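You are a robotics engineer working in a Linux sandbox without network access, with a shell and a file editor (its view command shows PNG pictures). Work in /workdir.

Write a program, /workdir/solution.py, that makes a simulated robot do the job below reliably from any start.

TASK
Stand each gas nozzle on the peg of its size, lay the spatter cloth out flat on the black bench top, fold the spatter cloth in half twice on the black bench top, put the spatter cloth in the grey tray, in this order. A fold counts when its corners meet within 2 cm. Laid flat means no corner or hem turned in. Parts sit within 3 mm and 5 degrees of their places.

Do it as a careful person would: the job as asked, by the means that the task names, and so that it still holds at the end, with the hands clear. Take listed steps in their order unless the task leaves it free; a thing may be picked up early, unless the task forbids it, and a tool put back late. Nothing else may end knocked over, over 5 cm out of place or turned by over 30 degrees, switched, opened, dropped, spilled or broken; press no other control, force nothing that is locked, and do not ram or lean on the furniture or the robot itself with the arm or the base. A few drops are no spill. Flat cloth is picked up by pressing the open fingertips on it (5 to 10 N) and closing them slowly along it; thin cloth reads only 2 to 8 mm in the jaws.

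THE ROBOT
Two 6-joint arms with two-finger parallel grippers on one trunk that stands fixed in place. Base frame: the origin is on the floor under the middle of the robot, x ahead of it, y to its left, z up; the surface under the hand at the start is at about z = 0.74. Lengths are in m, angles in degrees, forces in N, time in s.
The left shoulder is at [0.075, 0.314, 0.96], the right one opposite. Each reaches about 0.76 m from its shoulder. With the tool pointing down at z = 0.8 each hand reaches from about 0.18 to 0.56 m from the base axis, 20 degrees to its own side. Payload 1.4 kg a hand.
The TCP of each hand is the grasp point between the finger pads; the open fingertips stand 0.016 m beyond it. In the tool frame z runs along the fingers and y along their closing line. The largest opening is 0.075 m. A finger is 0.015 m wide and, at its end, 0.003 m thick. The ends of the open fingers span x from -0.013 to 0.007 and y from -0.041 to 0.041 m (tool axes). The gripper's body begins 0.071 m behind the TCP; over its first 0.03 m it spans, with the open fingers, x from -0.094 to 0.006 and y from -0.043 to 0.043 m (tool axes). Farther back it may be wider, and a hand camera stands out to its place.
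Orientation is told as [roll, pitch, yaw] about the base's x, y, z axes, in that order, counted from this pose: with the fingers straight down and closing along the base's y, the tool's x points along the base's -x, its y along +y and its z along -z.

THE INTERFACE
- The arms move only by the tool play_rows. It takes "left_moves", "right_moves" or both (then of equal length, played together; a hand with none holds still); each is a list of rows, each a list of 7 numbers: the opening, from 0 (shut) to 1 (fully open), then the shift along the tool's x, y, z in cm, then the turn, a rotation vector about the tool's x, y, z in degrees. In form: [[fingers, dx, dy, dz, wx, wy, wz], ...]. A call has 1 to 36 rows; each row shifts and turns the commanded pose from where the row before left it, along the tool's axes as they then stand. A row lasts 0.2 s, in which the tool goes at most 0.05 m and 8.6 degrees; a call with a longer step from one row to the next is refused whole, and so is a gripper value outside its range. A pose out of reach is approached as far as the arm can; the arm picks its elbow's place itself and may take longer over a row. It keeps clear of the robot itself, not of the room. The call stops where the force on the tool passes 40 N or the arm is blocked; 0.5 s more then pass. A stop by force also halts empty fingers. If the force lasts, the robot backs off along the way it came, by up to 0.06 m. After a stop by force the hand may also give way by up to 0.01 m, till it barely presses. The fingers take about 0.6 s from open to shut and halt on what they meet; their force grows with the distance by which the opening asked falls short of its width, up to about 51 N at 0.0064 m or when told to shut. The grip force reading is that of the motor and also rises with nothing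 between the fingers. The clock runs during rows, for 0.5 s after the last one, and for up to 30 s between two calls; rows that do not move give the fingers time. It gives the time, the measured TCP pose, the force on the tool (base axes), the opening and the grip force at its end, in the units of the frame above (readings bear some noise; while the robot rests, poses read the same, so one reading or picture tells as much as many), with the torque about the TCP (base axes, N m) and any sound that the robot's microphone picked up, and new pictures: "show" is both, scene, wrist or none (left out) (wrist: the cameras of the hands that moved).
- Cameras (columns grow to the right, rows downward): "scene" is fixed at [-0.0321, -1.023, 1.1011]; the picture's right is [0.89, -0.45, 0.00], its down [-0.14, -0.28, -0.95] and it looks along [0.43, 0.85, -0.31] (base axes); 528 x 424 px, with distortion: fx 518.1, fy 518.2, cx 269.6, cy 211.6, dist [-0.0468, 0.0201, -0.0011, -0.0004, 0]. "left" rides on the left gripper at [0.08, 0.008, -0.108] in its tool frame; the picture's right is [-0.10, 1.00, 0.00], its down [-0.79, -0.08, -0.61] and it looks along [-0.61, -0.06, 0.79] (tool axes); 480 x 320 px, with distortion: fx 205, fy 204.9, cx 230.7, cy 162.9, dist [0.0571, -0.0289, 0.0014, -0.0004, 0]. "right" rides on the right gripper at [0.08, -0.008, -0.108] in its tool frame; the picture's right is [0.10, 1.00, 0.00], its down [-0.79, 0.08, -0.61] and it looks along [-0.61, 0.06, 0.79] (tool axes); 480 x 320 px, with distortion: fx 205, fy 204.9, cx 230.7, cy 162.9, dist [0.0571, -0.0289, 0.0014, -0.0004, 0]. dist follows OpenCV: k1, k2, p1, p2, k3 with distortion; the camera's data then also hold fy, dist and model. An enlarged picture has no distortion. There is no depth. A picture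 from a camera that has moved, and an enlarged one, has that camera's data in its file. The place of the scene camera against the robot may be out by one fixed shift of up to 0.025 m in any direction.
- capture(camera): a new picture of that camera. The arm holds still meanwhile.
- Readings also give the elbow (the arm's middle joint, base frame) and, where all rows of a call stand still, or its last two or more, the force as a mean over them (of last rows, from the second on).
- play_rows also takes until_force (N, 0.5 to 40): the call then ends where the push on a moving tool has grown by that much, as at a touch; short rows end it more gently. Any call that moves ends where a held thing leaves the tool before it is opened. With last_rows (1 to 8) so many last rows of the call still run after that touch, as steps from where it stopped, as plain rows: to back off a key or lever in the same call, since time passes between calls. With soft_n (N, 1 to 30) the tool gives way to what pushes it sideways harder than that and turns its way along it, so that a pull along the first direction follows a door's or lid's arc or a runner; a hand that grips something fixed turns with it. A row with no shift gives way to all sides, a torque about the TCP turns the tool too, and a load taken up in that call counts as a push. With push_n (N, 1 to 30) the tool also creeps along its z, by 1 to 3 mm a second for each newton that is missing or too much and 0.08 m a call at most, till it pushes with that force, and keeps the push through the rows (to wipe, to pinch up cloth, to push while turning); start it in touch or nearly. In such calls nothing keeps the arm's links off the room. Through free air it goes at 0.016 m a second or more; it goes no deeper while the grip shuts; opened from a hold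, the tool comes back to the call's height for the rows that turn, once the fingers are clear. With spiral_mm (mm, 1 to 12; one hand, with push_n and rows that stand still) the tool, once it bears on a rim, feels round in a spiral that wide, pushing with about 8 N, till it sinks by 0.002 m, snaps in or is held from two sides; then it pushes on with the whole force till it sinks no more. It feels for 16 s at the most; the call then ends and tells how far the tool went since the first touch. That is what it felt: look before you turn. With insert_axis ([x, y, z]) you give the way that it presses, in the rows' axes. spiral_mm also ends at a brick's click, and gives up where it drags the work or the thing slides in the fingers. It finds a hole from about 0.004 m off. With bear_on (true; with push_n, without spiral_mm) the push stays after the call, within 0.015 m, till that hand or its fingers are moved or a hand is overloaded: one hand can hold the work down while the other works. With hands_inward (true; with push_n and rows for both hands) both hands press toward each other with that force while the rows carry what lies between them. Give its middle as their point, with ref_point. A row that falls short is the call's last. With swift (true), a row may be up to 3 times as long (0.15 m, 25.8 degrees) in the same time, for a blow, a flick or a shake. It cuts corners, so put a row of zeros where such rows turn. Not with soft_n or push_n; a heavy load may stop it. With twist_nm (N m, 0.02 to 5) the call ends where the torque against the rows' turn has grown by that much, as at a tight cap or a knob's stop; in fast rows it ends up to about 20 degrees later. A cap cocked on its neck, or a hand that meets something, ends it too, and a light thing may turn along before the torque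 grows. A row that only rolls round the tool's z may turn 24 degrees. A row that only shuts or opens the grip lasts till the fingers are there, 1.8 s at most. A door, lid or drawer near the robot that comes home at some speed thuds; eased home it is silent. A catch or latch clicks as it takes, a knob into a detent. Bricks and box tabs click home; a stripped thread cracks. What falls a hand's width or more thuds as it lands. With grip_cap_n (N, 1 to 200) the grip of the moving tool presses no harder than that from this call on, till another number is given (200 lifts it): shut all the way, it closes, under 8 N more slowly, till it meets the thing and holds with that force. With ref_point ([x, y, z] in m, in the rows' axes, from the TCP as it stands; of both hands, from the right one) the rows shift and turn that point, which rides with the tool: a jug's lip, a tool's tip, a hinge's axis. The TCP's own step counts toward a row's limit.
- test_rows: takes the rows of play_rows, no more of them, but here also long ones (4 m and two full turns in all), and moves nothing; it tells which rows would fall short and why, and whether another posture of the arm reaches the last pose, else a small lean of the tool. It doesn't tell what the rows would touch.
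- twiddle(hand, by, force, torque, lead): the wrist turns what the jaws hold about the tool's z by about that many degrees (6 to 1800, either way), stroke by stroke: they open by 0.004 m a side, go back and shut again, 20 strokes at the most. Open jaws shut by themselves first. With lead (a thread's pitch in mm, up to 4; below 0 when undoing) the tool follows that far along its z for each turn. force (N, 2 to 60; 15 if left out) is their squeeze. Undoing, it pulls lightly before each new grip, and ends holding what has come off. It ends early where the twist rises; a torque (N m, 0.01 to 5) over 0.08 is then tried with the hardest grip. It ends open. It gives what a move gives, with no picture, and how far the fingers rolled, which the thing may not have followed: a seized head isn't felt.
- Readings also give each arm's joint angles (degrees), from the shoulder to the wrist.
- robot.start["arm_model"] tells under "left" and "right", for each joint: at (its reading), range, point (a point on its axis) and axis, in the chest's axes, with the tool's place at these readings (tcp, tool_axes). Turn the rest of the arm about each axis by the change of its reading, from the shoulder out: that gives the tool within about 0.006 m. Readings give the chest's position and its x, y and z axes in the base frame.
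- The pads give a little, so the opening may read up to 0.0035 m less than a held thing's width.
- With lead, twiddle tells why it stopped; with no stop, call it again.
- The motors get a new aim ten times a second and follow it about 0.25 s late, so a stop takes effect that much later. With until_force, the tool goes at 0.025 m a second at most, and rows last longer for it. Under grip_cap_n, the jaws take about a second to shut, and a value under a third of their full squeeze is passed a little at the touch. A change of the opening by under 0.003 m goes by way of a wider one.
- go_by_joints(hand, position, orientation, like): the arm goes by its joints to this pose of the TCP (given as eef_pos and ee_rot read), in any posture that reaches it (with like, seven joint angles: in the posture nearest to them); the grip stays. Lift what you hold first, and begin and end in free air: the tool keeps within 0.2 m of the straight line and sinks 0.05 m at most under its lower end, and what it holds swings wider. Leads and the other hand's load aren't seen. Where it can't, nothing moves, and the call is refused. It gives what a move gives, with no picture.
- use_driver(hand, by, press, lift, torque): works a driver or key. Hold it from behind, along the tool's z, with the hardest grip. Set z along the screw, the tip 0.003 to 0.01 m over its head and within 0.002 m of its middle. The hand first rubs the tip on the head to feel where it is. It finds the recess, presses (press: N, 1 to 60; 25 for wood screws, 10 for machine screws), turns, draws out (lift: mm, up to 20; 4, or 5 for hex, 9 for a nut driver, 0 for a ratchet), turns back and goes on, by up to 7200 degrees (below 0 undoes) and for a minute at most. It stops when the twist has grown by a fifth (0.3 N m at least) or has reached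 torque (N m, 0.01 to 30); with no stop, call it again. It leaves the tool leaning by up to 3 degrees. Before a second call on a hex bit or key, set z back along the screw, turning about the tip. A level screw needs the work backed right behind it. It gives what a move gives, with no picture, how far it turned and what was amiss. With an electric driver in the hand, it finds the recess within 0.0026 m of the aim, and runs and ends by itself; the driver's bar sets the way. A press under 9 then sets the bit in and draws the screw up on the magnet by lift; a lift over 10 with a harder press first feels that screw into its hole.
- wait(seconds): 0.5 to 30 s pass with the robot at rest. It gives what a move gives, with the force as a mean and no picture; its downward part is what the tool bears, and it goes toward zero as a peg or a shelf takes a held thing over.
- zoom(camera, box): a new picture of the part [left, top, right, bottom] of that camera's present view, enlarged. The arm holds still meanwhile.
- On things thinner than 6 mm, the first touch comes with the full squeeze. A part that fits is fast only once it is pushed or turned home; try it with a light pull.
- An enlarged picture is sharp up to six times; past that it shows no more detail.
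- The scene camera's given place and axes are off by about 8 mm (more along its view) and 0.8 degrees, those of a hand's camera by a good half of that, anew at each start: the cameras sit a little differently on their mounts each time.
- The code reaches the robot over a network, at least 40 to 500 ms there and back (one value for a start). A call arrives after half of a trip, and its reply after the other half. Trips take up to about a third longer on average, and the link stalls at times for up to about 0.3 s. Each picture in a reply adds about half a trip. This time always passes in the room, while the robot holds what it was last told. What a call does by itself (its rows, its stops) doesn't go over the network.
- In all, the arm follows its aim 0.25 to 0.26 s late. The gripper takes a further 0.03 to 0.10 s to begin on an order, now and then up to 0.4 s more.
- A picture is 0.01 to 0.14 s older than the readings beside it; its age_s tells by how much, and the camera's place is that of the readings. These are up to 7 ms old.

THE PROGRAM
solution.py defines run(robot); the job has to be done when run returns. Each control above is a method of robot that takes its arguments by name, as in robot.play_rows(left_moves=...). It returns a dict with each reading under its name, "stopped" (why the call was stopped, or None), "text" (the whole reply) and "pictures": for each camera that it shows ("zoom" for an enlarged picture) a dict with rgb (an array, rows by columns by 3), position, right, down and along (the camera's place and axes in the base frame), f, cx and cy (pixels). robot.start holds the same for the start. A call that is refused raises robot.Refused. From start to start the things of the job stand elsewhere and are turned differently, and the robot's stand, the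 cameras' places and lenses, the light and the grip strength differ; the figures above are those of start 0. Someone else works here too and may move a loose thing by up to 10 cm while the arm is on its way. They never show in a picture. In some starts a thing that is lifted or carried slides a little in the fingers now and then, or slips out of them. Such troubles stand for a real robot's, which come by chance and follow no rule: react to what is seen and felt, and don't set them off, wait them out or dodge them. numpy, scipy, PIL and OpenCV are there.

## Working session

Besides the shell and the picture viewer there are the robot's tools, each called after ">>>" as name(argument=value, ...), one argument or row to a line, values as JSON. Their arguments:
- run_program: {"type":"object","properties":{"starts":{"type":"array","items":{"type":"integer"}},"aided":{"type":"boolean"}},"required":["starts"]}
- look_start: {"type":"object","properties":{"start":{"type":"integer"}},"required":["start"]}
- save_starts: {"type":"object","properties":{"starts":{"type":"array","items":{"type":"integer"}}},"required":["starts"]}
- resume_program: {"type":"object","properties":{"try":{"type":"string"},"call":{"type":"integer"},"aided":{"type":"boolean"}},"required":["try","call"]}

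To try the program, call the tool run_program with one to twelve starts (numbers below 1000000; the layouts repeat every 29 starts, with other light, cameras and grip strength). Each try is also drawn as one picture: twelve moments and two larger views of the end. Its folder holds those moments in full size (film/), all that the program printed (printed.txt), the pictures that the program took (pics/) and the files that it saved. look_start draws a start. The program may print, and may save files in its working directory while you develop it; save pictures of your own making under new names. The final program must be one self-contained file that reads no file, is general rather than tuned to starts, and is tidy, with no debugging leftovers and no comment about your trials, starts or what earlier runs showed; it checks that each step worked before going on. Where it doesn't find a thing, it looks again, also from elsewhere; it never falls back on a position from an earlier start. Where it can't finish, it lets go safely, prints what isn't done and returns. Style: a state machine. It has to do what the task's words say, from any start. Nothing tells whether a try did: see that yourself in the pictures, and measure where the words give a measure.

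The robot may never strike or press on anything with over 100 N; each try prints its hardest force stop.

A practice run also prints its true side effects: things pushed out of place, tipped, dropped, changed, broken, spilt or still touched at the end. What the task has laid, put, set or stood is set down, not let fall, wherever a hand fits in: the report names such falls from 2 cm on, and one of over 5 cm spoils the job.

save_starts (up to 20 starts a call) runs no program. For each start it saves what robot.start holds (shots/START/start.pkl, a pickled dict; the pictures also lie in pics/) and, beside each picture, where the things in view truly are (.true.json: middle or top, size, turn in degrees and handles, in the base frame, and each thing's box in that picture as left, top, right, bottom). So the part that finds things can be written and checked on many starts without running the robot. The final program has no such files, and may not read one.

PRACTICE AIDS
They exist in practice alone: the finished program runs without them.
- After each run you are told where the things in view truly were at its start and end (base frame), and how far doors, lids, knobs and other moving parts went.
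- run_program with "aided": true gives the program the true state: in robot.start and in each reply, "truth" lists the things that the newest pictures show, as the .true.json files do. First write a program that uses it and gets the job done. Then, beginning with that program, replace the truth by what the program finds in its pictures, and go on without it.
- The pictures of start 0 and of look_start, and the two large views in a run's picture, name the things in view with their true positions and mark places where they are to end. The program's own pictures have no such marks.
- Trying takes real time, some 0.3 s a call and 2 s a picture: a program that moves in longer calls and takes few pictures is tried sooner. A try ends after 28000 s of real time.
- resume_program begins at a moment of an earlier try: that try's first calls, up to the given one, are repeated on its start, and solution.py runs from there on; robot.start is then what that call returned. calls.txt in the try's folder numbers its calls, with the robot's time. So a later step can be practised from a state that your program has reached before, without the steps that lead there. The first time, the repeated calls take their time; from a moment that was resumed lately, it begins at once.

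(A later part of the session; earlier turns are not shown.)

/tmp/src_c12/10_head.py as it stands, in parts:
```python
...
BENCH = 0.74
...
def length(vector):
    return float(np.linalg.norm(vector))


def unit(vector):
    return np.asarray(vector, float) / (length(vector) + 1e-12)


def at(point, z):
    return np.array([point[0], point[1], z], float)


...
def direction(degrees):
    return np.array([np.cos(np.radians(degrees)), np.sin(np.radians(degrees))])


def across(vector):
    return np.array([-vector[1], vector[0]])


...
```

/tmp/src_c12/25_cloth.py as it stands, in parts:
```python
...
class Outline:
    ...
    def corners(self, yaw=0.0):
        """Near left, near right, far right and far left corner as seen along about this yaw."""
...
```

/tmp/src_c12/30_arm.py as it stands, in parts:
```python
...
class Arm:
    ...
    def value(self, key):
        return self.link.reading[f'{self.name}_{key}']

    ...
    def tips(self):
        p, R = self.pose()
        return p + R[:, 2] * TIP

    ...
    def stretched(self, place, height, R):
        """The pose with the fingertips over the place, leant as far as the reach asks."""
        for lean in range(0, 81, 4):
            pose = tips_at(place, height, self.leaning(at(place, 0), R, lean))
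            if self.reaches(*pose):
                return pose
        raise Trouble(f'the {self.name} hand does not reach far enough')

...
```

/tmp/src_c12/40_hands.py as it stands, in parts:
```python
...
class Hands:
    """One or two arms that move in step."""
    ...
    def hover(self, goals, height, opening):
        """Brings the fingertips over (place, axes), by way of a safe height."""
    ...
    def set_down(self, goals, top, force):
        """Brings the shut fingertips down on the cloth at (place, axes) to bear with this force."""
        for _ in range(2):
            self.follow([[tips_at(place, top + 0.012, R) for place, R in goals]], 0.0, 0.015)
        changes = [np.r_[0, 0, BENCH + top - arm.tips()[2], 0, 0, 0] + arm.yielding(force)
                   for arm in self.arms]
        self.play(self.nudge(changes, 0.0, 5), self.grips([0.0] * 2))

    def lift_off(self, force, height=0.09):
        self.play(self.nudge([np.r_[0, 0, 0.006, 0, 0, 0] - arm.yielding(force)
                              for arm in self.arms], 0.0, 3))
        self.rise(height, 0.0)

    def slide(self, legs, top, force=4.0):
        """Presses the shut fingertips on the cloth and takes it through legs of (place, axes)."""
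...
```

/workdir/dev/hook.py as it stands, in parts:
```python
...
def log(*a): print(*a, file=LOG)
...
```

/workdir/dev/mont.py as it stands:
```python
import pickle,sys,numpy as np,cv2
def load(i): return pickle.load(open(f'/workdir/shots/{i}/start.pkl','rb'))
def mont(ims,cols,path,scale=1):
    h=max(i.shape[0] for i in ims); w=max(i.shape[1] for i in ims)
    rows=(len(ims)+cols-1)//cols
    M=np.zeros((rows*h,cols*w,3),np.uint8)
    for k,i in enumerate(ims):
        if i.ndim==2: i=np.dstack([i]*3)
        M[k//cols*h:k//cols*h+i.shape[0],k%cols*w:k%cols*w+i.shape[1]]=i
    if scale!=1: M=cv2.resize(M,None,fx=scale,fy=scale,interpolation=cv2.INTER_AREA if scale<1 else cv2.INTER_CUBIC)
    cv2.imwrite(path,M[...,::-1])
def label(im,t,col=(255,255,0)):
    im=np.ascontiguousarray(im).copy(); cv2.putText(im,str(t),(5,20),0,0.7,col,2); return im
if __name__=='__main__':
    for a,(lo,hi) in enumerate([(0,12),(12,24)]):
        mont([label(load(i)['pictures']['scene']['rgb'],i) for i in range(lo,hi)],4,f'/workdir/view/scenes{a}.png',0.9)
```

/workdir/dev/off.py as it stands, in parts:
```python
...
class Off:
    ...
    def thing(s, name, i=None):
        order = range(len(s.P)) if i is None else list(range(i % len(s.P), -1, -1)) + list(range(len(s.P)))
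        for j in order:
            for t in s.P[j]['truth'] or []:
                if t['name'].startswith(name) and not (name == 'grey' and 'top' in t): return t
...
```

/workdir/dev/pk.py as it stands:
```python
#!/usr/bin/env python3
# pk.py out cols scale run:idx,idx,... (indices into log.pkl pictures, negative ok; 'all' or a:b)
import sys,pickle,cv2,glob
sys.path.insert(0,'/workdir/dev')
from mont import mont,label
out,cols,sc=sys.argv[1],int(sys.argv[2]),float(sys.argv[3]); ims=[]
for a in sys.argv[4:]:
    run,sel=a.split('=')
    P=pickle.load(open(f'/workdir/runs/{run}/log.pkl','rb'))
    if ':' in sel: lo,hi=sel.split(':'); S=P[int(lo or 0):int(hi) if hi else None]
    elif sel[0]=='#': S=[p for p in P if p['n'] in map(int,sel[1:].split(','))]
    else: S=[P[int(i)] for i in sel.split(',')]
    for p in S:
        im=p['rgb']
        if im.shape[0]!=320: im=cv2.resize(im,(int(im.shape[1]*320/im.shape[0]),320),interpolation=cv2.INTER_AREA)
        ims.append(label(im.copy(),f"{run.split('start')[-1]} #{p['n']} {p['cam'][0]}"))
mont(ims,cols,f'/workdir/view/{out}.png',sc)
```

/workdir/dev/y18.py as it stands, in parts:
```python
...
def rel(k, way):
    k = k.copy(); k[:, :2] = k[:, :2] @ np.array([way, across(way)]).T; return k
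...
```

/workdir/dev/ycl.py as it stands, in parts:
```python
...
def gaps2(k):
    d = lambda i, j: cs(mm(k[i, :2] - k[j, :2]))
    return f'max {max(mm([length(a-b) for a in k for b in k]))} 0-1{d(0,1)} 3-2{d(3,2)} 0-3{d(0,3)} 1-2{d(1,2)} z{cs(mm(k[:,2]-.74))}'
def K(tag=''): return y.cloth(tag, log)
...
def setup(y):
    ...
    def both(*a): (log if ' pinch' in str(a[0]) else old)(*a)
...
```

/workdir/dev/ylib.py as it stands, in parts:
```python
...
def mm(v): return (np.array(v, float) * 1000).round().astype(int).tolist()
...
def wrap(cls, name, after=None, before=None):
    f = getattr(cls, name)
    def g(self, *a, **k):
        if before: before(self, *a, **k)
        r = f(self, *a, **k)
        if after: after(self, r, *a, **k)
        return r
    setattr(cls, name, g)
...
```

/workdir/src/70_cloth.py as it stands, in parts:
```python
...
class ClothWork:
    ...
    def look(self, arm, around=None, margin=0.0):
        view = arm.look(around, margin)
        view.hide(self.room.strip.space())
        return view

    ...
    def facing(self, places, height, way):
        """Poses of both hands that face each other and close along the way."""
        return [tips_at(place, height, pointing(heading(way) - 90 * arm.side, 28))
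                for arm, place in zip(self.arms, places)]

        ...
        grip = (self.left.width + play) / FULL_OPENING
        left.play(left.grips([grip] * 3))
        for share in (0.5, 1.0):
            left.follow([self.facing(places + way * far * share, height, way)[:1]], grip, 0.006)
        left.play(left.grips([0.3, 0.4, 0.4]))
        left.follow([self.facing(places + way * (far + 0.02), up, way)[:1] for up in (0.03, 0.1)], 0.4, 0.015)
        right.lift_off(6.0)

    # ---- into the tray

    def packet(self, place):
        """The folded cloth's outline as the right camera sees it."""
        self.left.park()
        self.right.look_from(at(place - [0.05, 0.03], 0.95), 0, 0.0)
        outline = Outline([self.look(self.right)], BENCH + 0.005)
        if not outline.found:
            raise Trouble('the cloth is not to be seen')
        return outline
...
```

View /workdir/view/a.png

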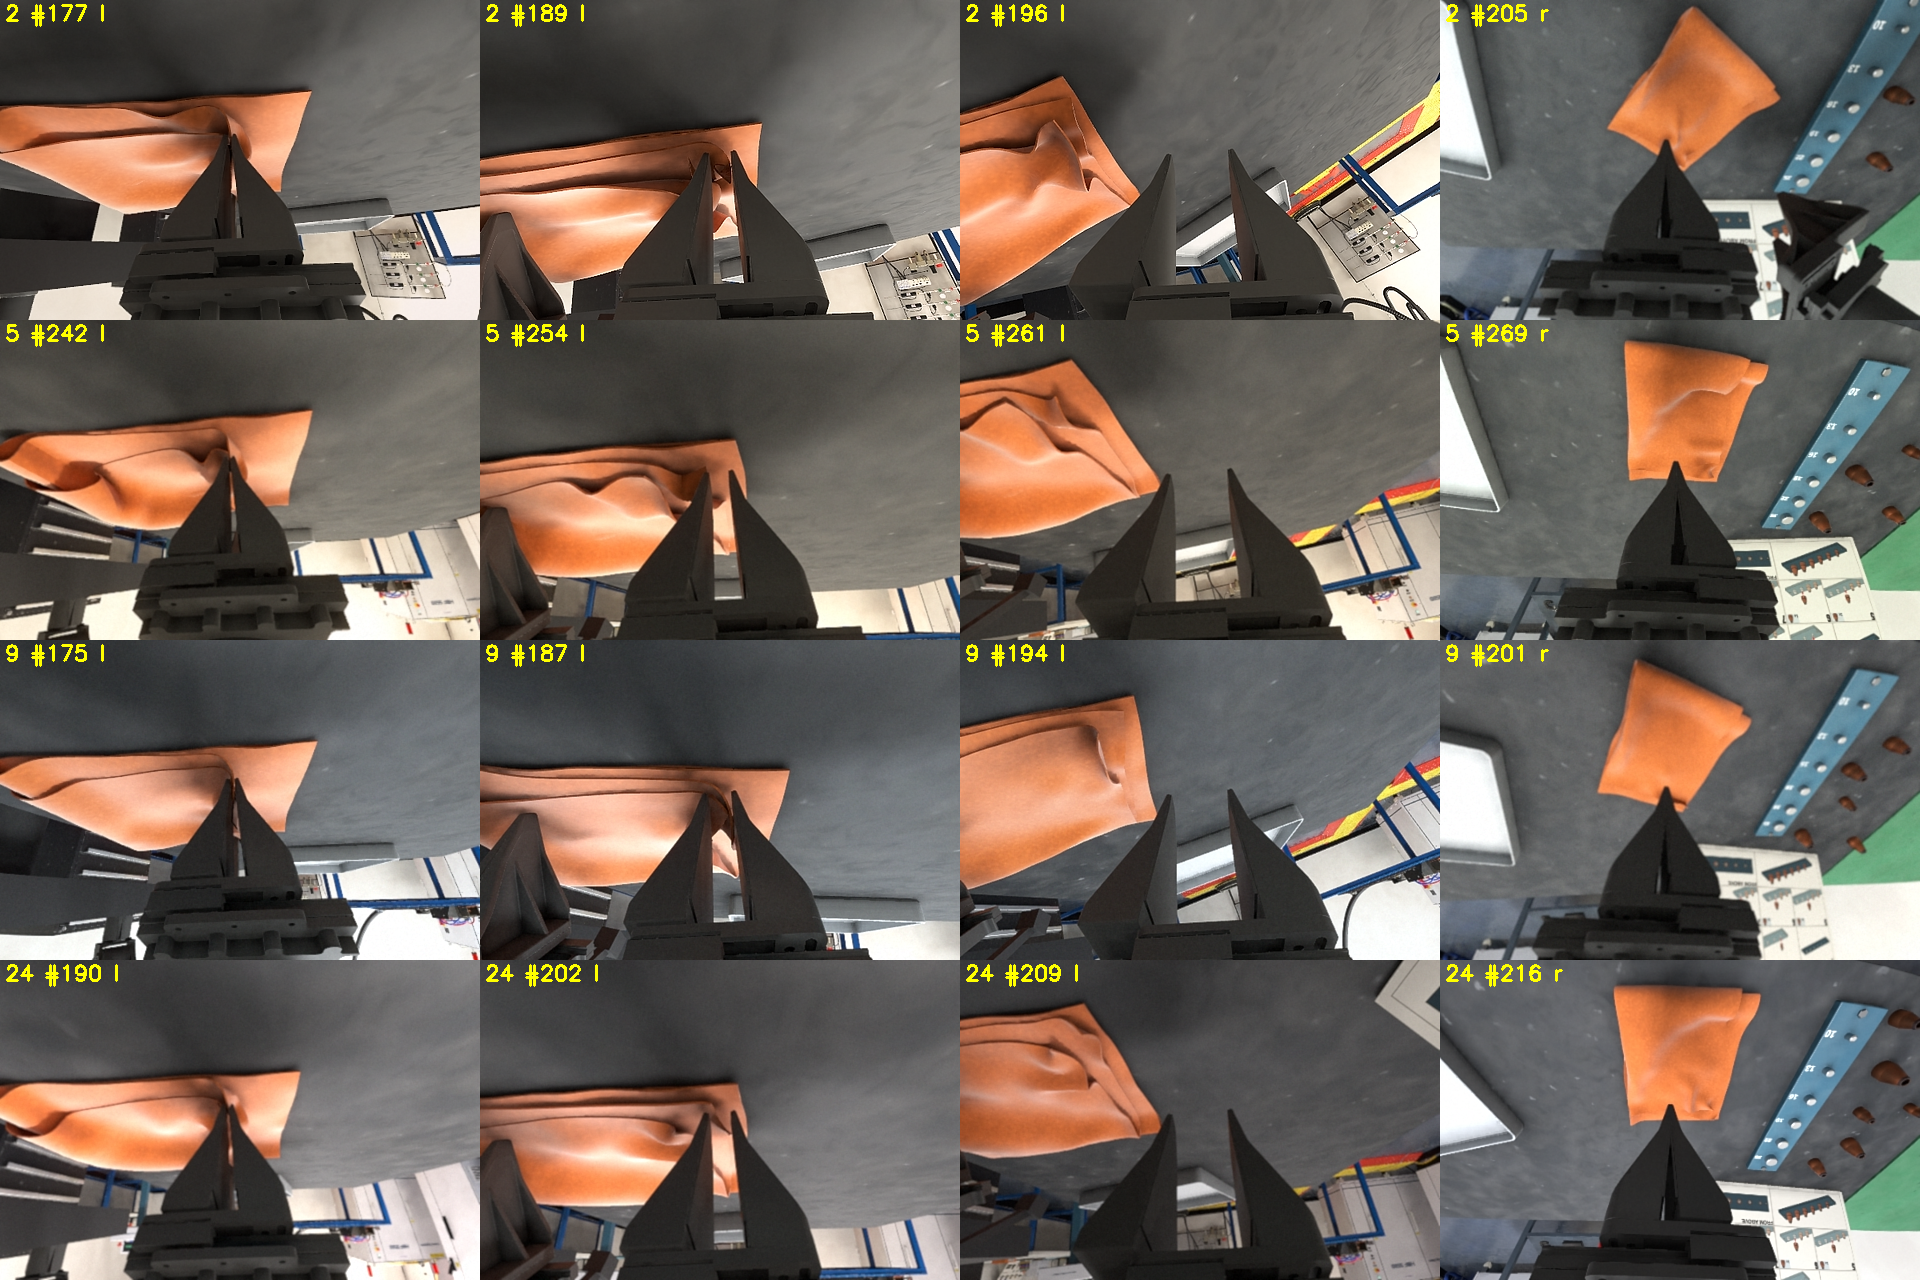

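View /workdir/view/b.png

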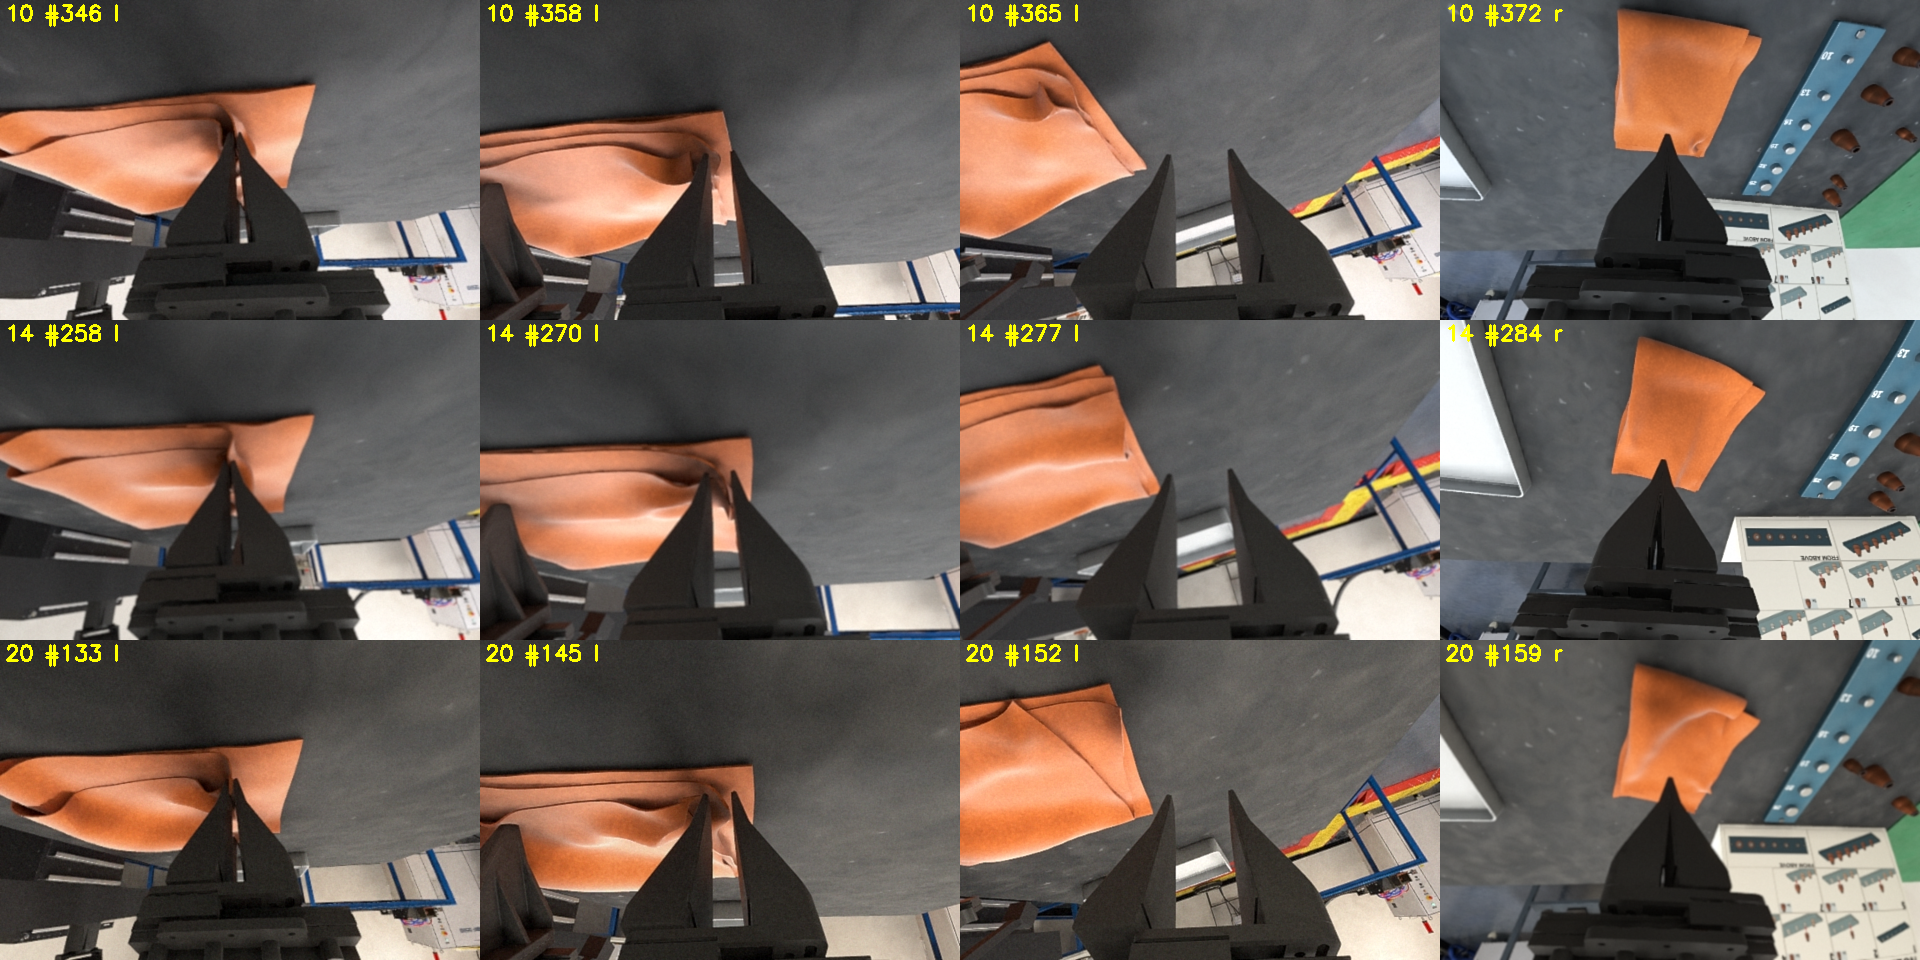

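```bash
cd /workdir; python - <<'E'
p='src/70_cloth.py'; s=open(p).read()
s=s.replace('''    # ---- into the tray
''','''    WIPE = (0.12, 2.0, 12.0)

    def wipe(self, corners):
        """Holds the cloth down where its creases meet and strokes the layers out to their corners."""
        left, right = Hands(self.left), Hands(self.right)
        first, force, weight = self.WIPE
        hub, way = corners[1].p, unit(corners[3].p - corners[0].p + corners[2].p - corners[1].p)
        slant, far = unit(corners[3].p - hub), length(corners[3].p - hub)
        axes = [R for _, R in self.facing([hub, hub], 0.0, way)]
        pin = (hub + slant * 0.04, axes[1])
        stroke = [[(place, self.left.stretched(place, 0.0, axes[0])[1])]
                  for place in hub + np.linspace(first + 0.04, far + 0.005, 5)[:, None] * slant]
        self.hands.hover([stroke[0][0], pin], 0.06, 0.0)
        right.set_down([pin], 0.006, weight)
        left.slide(stroke, 0.005, force)
        right.lift_off(weight)

    # ---- into the tray
''')
open(p,'w').write(s)
E
cat > dev/y20.py <<'E'
exec(open('/workdir/dev/y18.py').read())
def go(y):
    W = setup(y); k = K(); way = direction(-12); mid = k[1, :2] - way * .11 - across(way) * .085
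    both(gaps2(rel(k, way)))
    def step(h, r, *a, **kw):
        if h.arms == (y.L,):
            k = K('w'); log('  WIPE', gaps2(rel(k, way)), mm(k[1]), 'L', mm(y.L.tips() - k[1]), y.L.value('ft_force'), y.R.value('ft_force'))
    wrap(Hands, 'follow', step)
    for n in range(2):
        c = W.packet(mid).corners(-12); log('  seen', mm([q.p for q in c]))
        W.wipe(c); y.L.look([at(c[3].p, BENCH)], .07); k = K(); both(f'#{y.spy.n}', gaps2(rel(k, way)), mm(k[1]), mm(y.spy.thing('spatter')['top_z'] - .74))
    W.packet(mid)
E
dev/y.sh dev/y20.py
```

```text
(no output)
```

>>> resume_program(
  try="076_start20",
  call=155,
  aided=true,
)

```text
start 20: the program ran to its end; ended at 296 s after 70 calls; force stops 0; side effects: none; picture: runs/077_start20/film.png
truly, at the start (base frame, m): ten millimetre gas nozzle middle [0.322, 0.466, 0.756], turned 17.0 degrees; thirteen millimetre gas nozzle middle [0.444, 0.328, 0.758], turned 23.0 degrees; sixteen millimetre gas nozzle middle [0.313, 0.325, 0.759], turned -15.0 degrees; nineteen millimetre gas nozzle middle [0.311, 0.389, 0.761], turned -18.0 degrees; twenty-two millimetre gas nozzle middle [0.527, 0.513, 0.762], turned -100.0 degrees; twenty-five millimetre gas nozzle middle [0.459, 0.384, 0.763], turned -45.0 degrees; spatter cloth middle [0.449, -0.036, 0.745], its own corners [[0.407, -0.058, 0.744], [0.271, -0.222, 0.741], [0.322, -0.099, 0.742], [0.665, 0.135, 0.764]], 52% lying open; black bench top top [0.55, -0.03, 0.74], turned -90.0 degrees; grey tray top [0.451, -0.444, 0.744], turned -88.0 degrees; nozzle leaflet middle [0.711, 0.342, 0.873], turned -89.0 degrees
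truly, at the end (base frame, m): ten millimetre gas nozzle middle [0.322, 0.466, 0.756], turned 17.0 degrees; thirteen millimetre gas nozzle middle [0.444, 0.328, 0.758], turned 23.0 degrees; sixteen millimetre gas nozzle middle [0.313, 0.325, 0.759], turned -15.0 degrees; twenty-two millimetre gas nozzle middle [0.527, 0.513, 0.762], turned -100.0 degrees; twenty-five millimetre gas nozzle middle [0.459, 0.384, 0.763], turned -45.0 degrees; spatter cloth middle [0.464, 0.011, 0.744], its own corners [[0.577, 0.072, 0.751], [0.583, 0.062, 0.741], [0.595, 0.066, 0.743], [0.593, 0.054, 0.756]], 27% lying open; black bench top top [0.55, -0.03, 0.74], turned -90.0 degrees
max 58 0-1[-45,15] 3-2[1,-6] 0-3[-56,14] 1-2[-10,-7] z[11,1,3,16]
#35 max 35 0-1[-14,17] 3-2[2,-10] 0-3[-27,21] 1-2[-11,-6] z[7,1,3,15] [569, 61, 741] 24
#66 max 25 0-1[-8,9] 3-2[1,-12] 0-3[-19,14] 1-2[-11,-6] z[11,1,3,16] [583, 62, 741] 23
real 609
```

>>> resume_program(
  try="076_start24",
  call=212,
  aided=true,
)

```text
start 24: the program ran to its end; ended at 447 s after 69 calls; force stops 0; side effects: none; picture: runs/078_start24/film.png
truly, at the start (base frame, m): ten millimetre gas nozzle middle [0.445, 0.476, 0.756], turned -54.0 degrees; thirteen millimetre gas nozzle middle [0.465, 0.385, 0.758], turned 42.0 degrees; sixteen millimetre gas nozzle middle [0.304, 0.328, 0.759], turned -142.0 degrees; nineteen millimetre gas nozzle middle [0.616, 0.382, 0.761], turned 107.0 degrees; twenty-two millimetre gas nozzle middle [0.546, 0.419, 0.762], turned 110.0 degrees; twenty-five millimetre gas nozzle middle [0.381, 0.366, 0.763], turned -153.0 degrees; spatter cloth middle [0.501, -0.042, 0.745], its own corners [[0.464, -0.07, 0.744], [0.352, -0.252, 0.741], [0.384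, -0.123, 0.742], [0.686, 0.163, 0.765]], 52% lying open; black bench top top [0.6, -0.03, 0.74], turned -90.0 degrees; grey tray top [0.484, -0.429, 0.744], turned -70.0 degrees; grey tray middle [0.484, -0.429, 0.757], turned -70.0 degrees; wide bush middle [0.445, 0.79, 0.757], turned -90.0 degrees
truly, at the end (base frame, m): ten millimetre gas nozzle middle [0.445, 0.476, 0.756], turned -54.0 degrees; thirteen millimetre gas nozzle middle [0.465, 0.385, 0.758], turned 42.0 degrees; sixteen millimetre gas nozzle middle [0.304, 0.328, 0.759], turned -142.0 degrees; nineteen millimetre gas nozzle middle [0.616, 0.382, 0.761], turned 107.0 degrees; twenty-two millimetre gas nozzle middle [0.546, 0.419, 0.762], turned 110.0 degrees; twenty-five millimetre gas nozzle middle [0.381, 0.366, 0.763], turned -153.0 degrees; spatter cloth middle [0.414, 0.023, 0.744], its own corners [[0.511, 0.108, 0.753], [0.516, 0.107, 0.741], [0.52, 0.115, 0.743], [0.515, 0.101, 0.754]], 27% lying open; black bench top top [0.6, -0.03, 0.74], turned -90.0 degrees; grey tray top [0.484, -0.429, 0.744], turned -70.0 degrees; wide bush middle [0.445, 0.79, 0.757], turned -90.0 degrees
max 38 0-1[-24,-16] 3-2[-3,-14] 0-3[-21,-11] 1-2[0,-8] z[18,1,3,15]
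#35 max 19 0-1[-10,2] 3-2[-3,-15] 0-3[-8,9] 1-2[-1,-8] z[17,1,3,15] [515, 109, 741] 24
#65 max 18 0-1[-5,0] 3-2[-2,-15] 0-3[-5,6] 1-2[-2,-9] z[13,1,3,14] [516, 107, 741] 23
real 732
```

```bash
cd /workdir; ls -d runs/07[7-9]*; grep -h WIPE runs/07[78]*/log.txt
```

```text
runs/077_start20
runs/078_start24
  WIPE max 57 0-1[-44,14] 3-2[1,-8] 0-3[-55,15] 1-2[-11,-7] z[11,1,3,16] [563, 61, 741] L [-99, -42, 55] [0.6, -0.6, -0.7] [-2.0, -2.3, 15.0]
  WIPE max 57 0-1[-44,14] 3-2[1,-8] 0-3[-55,15] 1-2[-11,-7] z[11,1,3,16] [563, 61, 741] L [-95, -45, 20] [-0.2, -0.4, 0.4] [-1.3, -1.6, 14.6]
  WIPE max 57 0-1[-44,14] 3-2[1,-8] 0-3[-55,15] 1-2[-11,-7] z[11,1,3,16] [563, 61, 741] L [-98, -44, 14] [0.3, -0.4, 0.1] [-1.7, -1.5, 15.6]
  WIPE max 43 0-1[-22,18] 3-2[2,-8] 0-3[-35,20] 1-2[-11,-5] z[2,1,3,16] [569, 60, 741] L [-81, -29, 2] [-4.5, 0.6, 1.7] [-1.5, -0.7, 14.9]
  WIPE max 36 0-1[-14,22] 3-2[1,-9] 0-3[-26,24] 1-2[-11,-6] z[13,1,3,18] [571, 61, 741] L [-48, -11, 2] [-4.0, 0.3, 2.6] [-1.7, -1.7, 14.8]
  WIPE max 35 0-1[-14,17] 3-2[2,-10] 0-3[-27,21] 1-2[-11,-6] z[8,1,3,15] [569, 61, 741] L [-4, 17, -1] [-3.6, 0.3, 0.0] [-1.6, -0.9, 15.9]
  WIPE max 35 0-1[-14,17] 3-2[2,-10] 0-3[-27,21] 1-2[-11,-6] z[8,1,3,15] [569, 61, 741] L [13, 27, -2] [-4.8, -0.7, 1.7] [-0.6, -2.0, 16.1]
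  WIPE max 35 0-1[-14,17] 3-2[2,-10] 0-3[-27,21] 1-2[-11,-6] z[8,1,3,15] [569, 61, 741] L [19, 30, 81] [2.2, -0.5, -0.8] [-1.3, -1.0, 15.6]
  WIPE max 35 0-1[-15,17] 3-2[2,-10] 0-3[-27,21] 1-2[-10,-6] z[8,1,3,15] [569, 60, 741] L [-100, -47, 58] [0.5, -0.9, 0.1] [-2.0, -2.8, 16.0]
  WIPE max 35 0-1[-15,17] 3-2[2,-10] 0-3[-27,21] 1-2[-10,-6] z[8,1,3,15] [569, 60, 741] L [-100, -49, 16] [-0.7, 0.3, 1.3] [-1.9, -2.9, 16.3]
  WIPE max 35 0-1[-15,17] 3-2[2,-10] 0-3[-27,21] 1-2[-10,-6] z[8,1,3,15] [569, 60, 741] L [-101, -48, 14] [-4.2, 1.3, 1.3] [-1.9, -2.8, 15.9]
  WIPE max 30 0-1[-7,16] 3-2[2,-10] 0-3[-20,19] 1-2[-11,-6] z[4,1,3,15] [570, 59, 741] L [-71, -34, 3] [-4.3, 0.9, 0.2] [-2.8, -2.5, 16.4]
  WIPE max 23 0-1[-5,13] 3-2[1,-10] 0-3[-16,17] 1-2[-10,-6] z[17,1,3,18] [572, 60, 741] L [-44, -19, 3] [-5.7, 1.0, 2.0] [-2.7, -2.8, 15.4]
  WIPE max 26 0-1[-5,11] 3-2[0,-9] 0-3[-15,15] 1-2[-10,-5] z[23,1,3,20] [588, 63, 741] L [-40, -14, 3] [0.8, -3.3, 3.8] [0.3, -0.6, 10.8]
  WIPE max 24 0-1[-7,9] 3-2[1,-12] 0-3[-18,14] 1-2[-11,-6] z[11,1,3,16] [583, 62, 741] L [37, 34, 11] [-5.6, 0.7, 1.9] [-1.0, -1.1, 12.6]
  WIPE max 24 0-1[-7,9] 3-2[1,-12] 0-3[-18,14] 1-2[-11,-6] z[11,1,3,16] [583, 62, 741] L [42, 34, 101] [-0.6, -0.1, -1.7] [0.1, -1.2, 12.6]
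  WIPE max 38 0-1[-25,-17] 3-2[-3,-14] 0-3[-22,-10] 1-2[-1,-7] z[18,1,4,15] [509, 110, 741] L [-91, -77, 57] [0.4, 0.6, -0.3] [-0.3, -1.3, 13.9]
  WIPE max 38 0-1[-25,-17] 3-2[-3,-14] 0-3[-22,-10] 1-2[-1,-7] z[18,1,4,15] [509, 110, 741] L [-90, -79, 18] [-0.3, 0.9, 1.1] [0.9, -1.5, 14.3]
  WIPE max 38 0-1[-25,-17] 3-2[-3,-14] 0-3[-22,-10] 1-2[-1,-7] z[18,1,4,15] [509, 110, 741] L [-91, -78, 15] [1.1, -0.1, 1.5] [-0.3, 0.2, 14.2]
  WIPE max 19 0-1[-10,1] 3-2[-3,-15] 0-3[-8,8] 1-2[0,-8] z[14,1,3,15] [516, 108, 741] L [-76, -58, 2] [-2.1, -1.2, 1.4] [-0.6, -0.6, 14.3]
  WIPE max 15 0-1[-6,4] 3-2[-2,-12] 0-3[-6,7] 1-2[-1,-8] z[13,1,4,14] [517, 110, 741] L [-47, -28, 3] [-2.0, -0.7, 2.1] [-0.8, -1.4, 13.5]
  WIPE max 19 0-1[-9,1] 3-2[-3,-15] 0-3[-8,8] 1-2[-1,-8] z[17,1,3,15] [515, 109, 741] L [-18, 11, -1] [-3.1, 1.1, 0.8] [-0.2, -0.8, 14.4]
  WIPE max 19 0-1[-9,1] 3-2[-3,-15] 0-3[-8,8] 1-2[-1,-8] z[17,1,3,15] [515, 109, 741] L [2, 25, -2] [-3.4, -0.1, 1.3] [-0.9, -0.7, 14.2]
  WIPE max 19 0-1[-9,1] 3-2[-3,-15] 0-3[-8,8] 1-2[-1,-8] z[17,1,3,15] [515, 109, 741] L [10, 28, 88] [-1.5, 0.7, 0.2] [0.0, -0.4, 14.2]
  WIPE max 20 0-1[-10,0] 3-2[-4,-15] 0-3[-8,7] 1-2[-1,-8] z[17,1,3,15] [515, 108, 741] L [-97, -77, 59] [0.2, 0.1, 0.8] [-0.4, -0.8, 13.6]
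  WIPE max 20 0-1[-10,0] 3-2[-4,-15] 0-3[-8,7] 1-2[-1,-8] z[17,1,3,15] [515, 108, 741] L [-96, -79, 17] [-0.8, 0.5, 1.2] [0.1, -1.2, 13.0]
  WIPE max 20 0-1[-10,0] 3-2[-4,-15] 0-3[-8,7] 1-2[-1,-8] z[17,1,3,15] [515, 108, 741] L [-96, -79, 16] [0.2, 0.8, 0.6] [0.2, -0.3, 12.9]
  WIPE max 18 0-1[-6,2] 3-2[-2,-14] 0-3[-6,7] 1-2[-1,-8] z[14,1,3,14] [517, 107, 741] L [-75, -56, 3] [-2.1, -0.2, 0.6] [-0.1, -1.2, 13.0]
  WIPE max 17 0-1[-3,1] 3-2[-1,-14] 0-3[-3,6] 1-2[-1,-8] z[17,1,3,14] [518, 108, 741] L [-49, -32, 3] [-5.0, -0.2, 1.6] [-0.2, -1.2, 12.5]
  WIPE max 15 0-1[-4,0] 3-2[0,-12] 0-3[-6,4] 1-2[-2,-9] z[10,1,3,11] [516, 107, 741] L [-16, 5, -2] [-2.2, -1.3, 1.9] [0.4, -0.9, 11.7]
  WIPE max 18 0-1[-5,0] 3-2[-2,-15] 0-3[-5,6] 1-2[-2,-9] z[13,1,3,14] [516, 107, 741] L [12, 30, -1] [-2.6, 0.7, -0.4] [0.5, -0.7, 13.3]
  WIPE max 18 0-1[-5,0] 3-2[-2,-15] 0-3[-5,6] 1-2[-2,-9] z[13,1,3,14] [516, 107, 741] L [12, 29, 89] [-0.4, -0.1, -0.4] [-0.4, -0.4, 12.7]
```

```bash
cd /workdir; python dev/pk.py a 3 1.3 077_start20=#34,65,70,69 078_start24=#34,64,69,68; grep -E "zoom|capture" runs/078_start24/log.txt | grep -v scene
```

```text
#1 t=347.0 capture {'camera': 'left'}
#2 t=347.0 capture {'camera': 'right'}
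#5 t=358.6 capture {'camera': 'right'}
#8 t=362.6 capture {'camera': 'right'}
#9 t=362.6 capture {'camera': 'right'}
#34 t=395.0 zoom {'camera': 'left', 'box': [106, 0, 334, 151]}
#38 t=404.0 capture {'camera': 'right'}
#39 t=404.0 capture {'camera': 'right'}
#64 t=436.8 zoom {'camera': 'left', 'box': [105, 0, 329, 149]}
#68 t=445.7 capture {'camera': 'right'}
#69 t=445.7 capture {'camera': 'right'}
```

View /workdir/view/a.png

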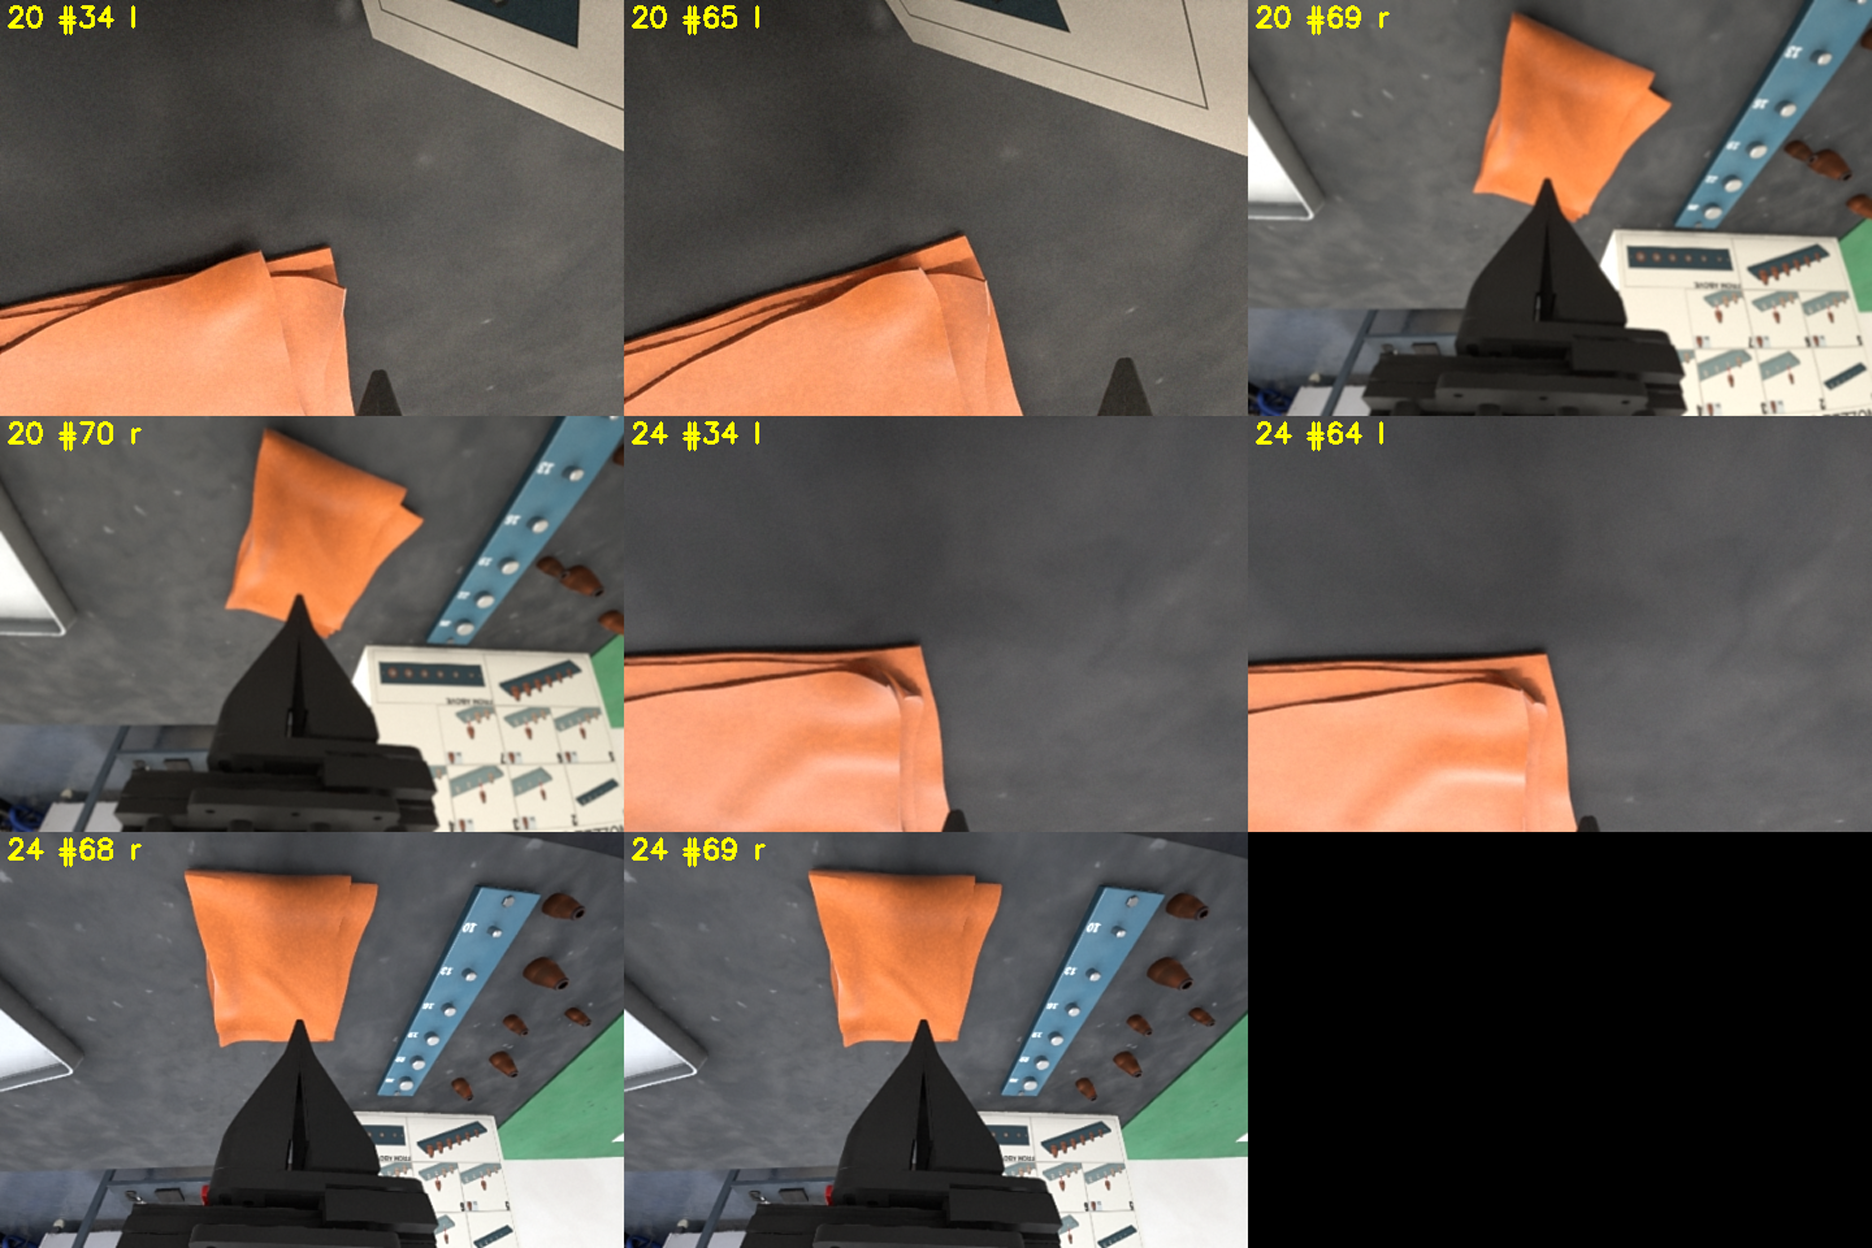

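```bash
cd /workdir; for s in 5 9 10 14 20 24; do echo == $s; grep -A1 -E " pinch " runs/076_start$s/log.txt | tail -n 8 | grep -v '^--' | tr '\n' ' '; echo; done; python - <<'E'
import pickle
for s in (5,9,10,14,20,24):
    P=pickle.load(open(f'runs/076_start{s}/log.pkl','rb'))
    print(s,[(p['n'],p['cam'][0]+('z' if p['box'] else '')) for p in P[-8:]])
E
python dev/pk.py a 4 1 076_start5=-4,-2 076_start9=-4,-2 076_start10=-4,-2 076_start20=-4,-2 076_start24=-4,-2 076_start14=-6:
```

```text
== 5
#168 pinch [('l', 2.7), ('r', 2.7)]    tips off [[0, 0, 1], [-2, -2, -1]] #230 pinch [('l', 2.3), ('r', 4.9)]    tips off [[27, -8, 5], [27, 5, 4]] #301 pinch [('r', 12.2)]    tips off [[1, 14, 0]] 
== 9
#111 pinch [('l', 2.4), ('r', 2.4)]    tips off [[1, 2, -1], [1, -2, 3]] #163 pinch [('l', 3.2), ('r', 6.4)]    tips off [[21, -7, 3], [26, 3, 6]] #232 pinch [('r', 6.0)]    tips off [[10, 19, 6]] 
== 10
#270 pinch [('l', 2.3), ('r', 2.3)]    tips off [[-1, -1, 0], [4, 0, 3]] #334 pinch [('l', 2.3), ('r', 5.1)]    tips off [[20, -11, 4], [24, 3, 4]] #402 pinch [('r', 12.9)]    tips off [[2, 17, 6]] 
== 14
#315 pinch [('r', 3.4)]    tips off [[8, 16, 5]] #327 pinch [('r', 3.6)]    tips off [[-1, 20, 0]] #341 pinch [('r', 3.4)]    tips off [[2, 19, 0]] 
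== 20
#69 pinch [('l', 2.4), ('r', 2.4)]    tips off [[-1, -2, -1], [-1, -1, 0]] #121 pinch [('l', 2.8), ('r', 6.4)]    tips off [[23, -6, 3], [24, 3, 3]] #190 pinch [('r', 12.0)]    tips off [[4, 16, 3]] 
== 24
#178 pinch [('l', 3.1), ('r', 4.8)]    tips off [[19, -5, 1], [28, 6, 5]] #244 pinch [('r', 4.8)]    tips off [[-2, 18, 4]] #260 pinch [('r', 11.2)]    tips off [[-2, 16, -1]] 
5 [(282, 's'), (285, 'r'), (286, 'r'), (288, 'rz'), (304, 'rz'), (305, 's'), (308, 'r'), (310, 's')]
9 [(214, 's'), (218, 'r'), (219, 'r'), (221, 'rz'), (235, 'rz'), (236, 's'), (239, 'r'), (241, 's')]
10 [(385, 's'), (388, 'r'), (389, 'r'), (391, 'rz'), (405, 'rz'), (406, 's'), (409, 'r'), (411, 's')]
14 [(316, 'rz'), (317, 's'), (321, 'rz'), (328, 'rz'), (329, 's'), (333, 'rz'), (342, 'rz'), (343, 's')]
20 [(172, 's'), (175, 'r'), (176, 'r'), (178, 'rz'), (193, 'rz'), (194, 's'), (197, 'r'), (199, 's')]
24 [(235, 'rz'), (245, 'rz'), (246, 's'), (250, 'rz'), (263, 'rz'), (264, 's'), (267, 'r'), (269, 's')]
```

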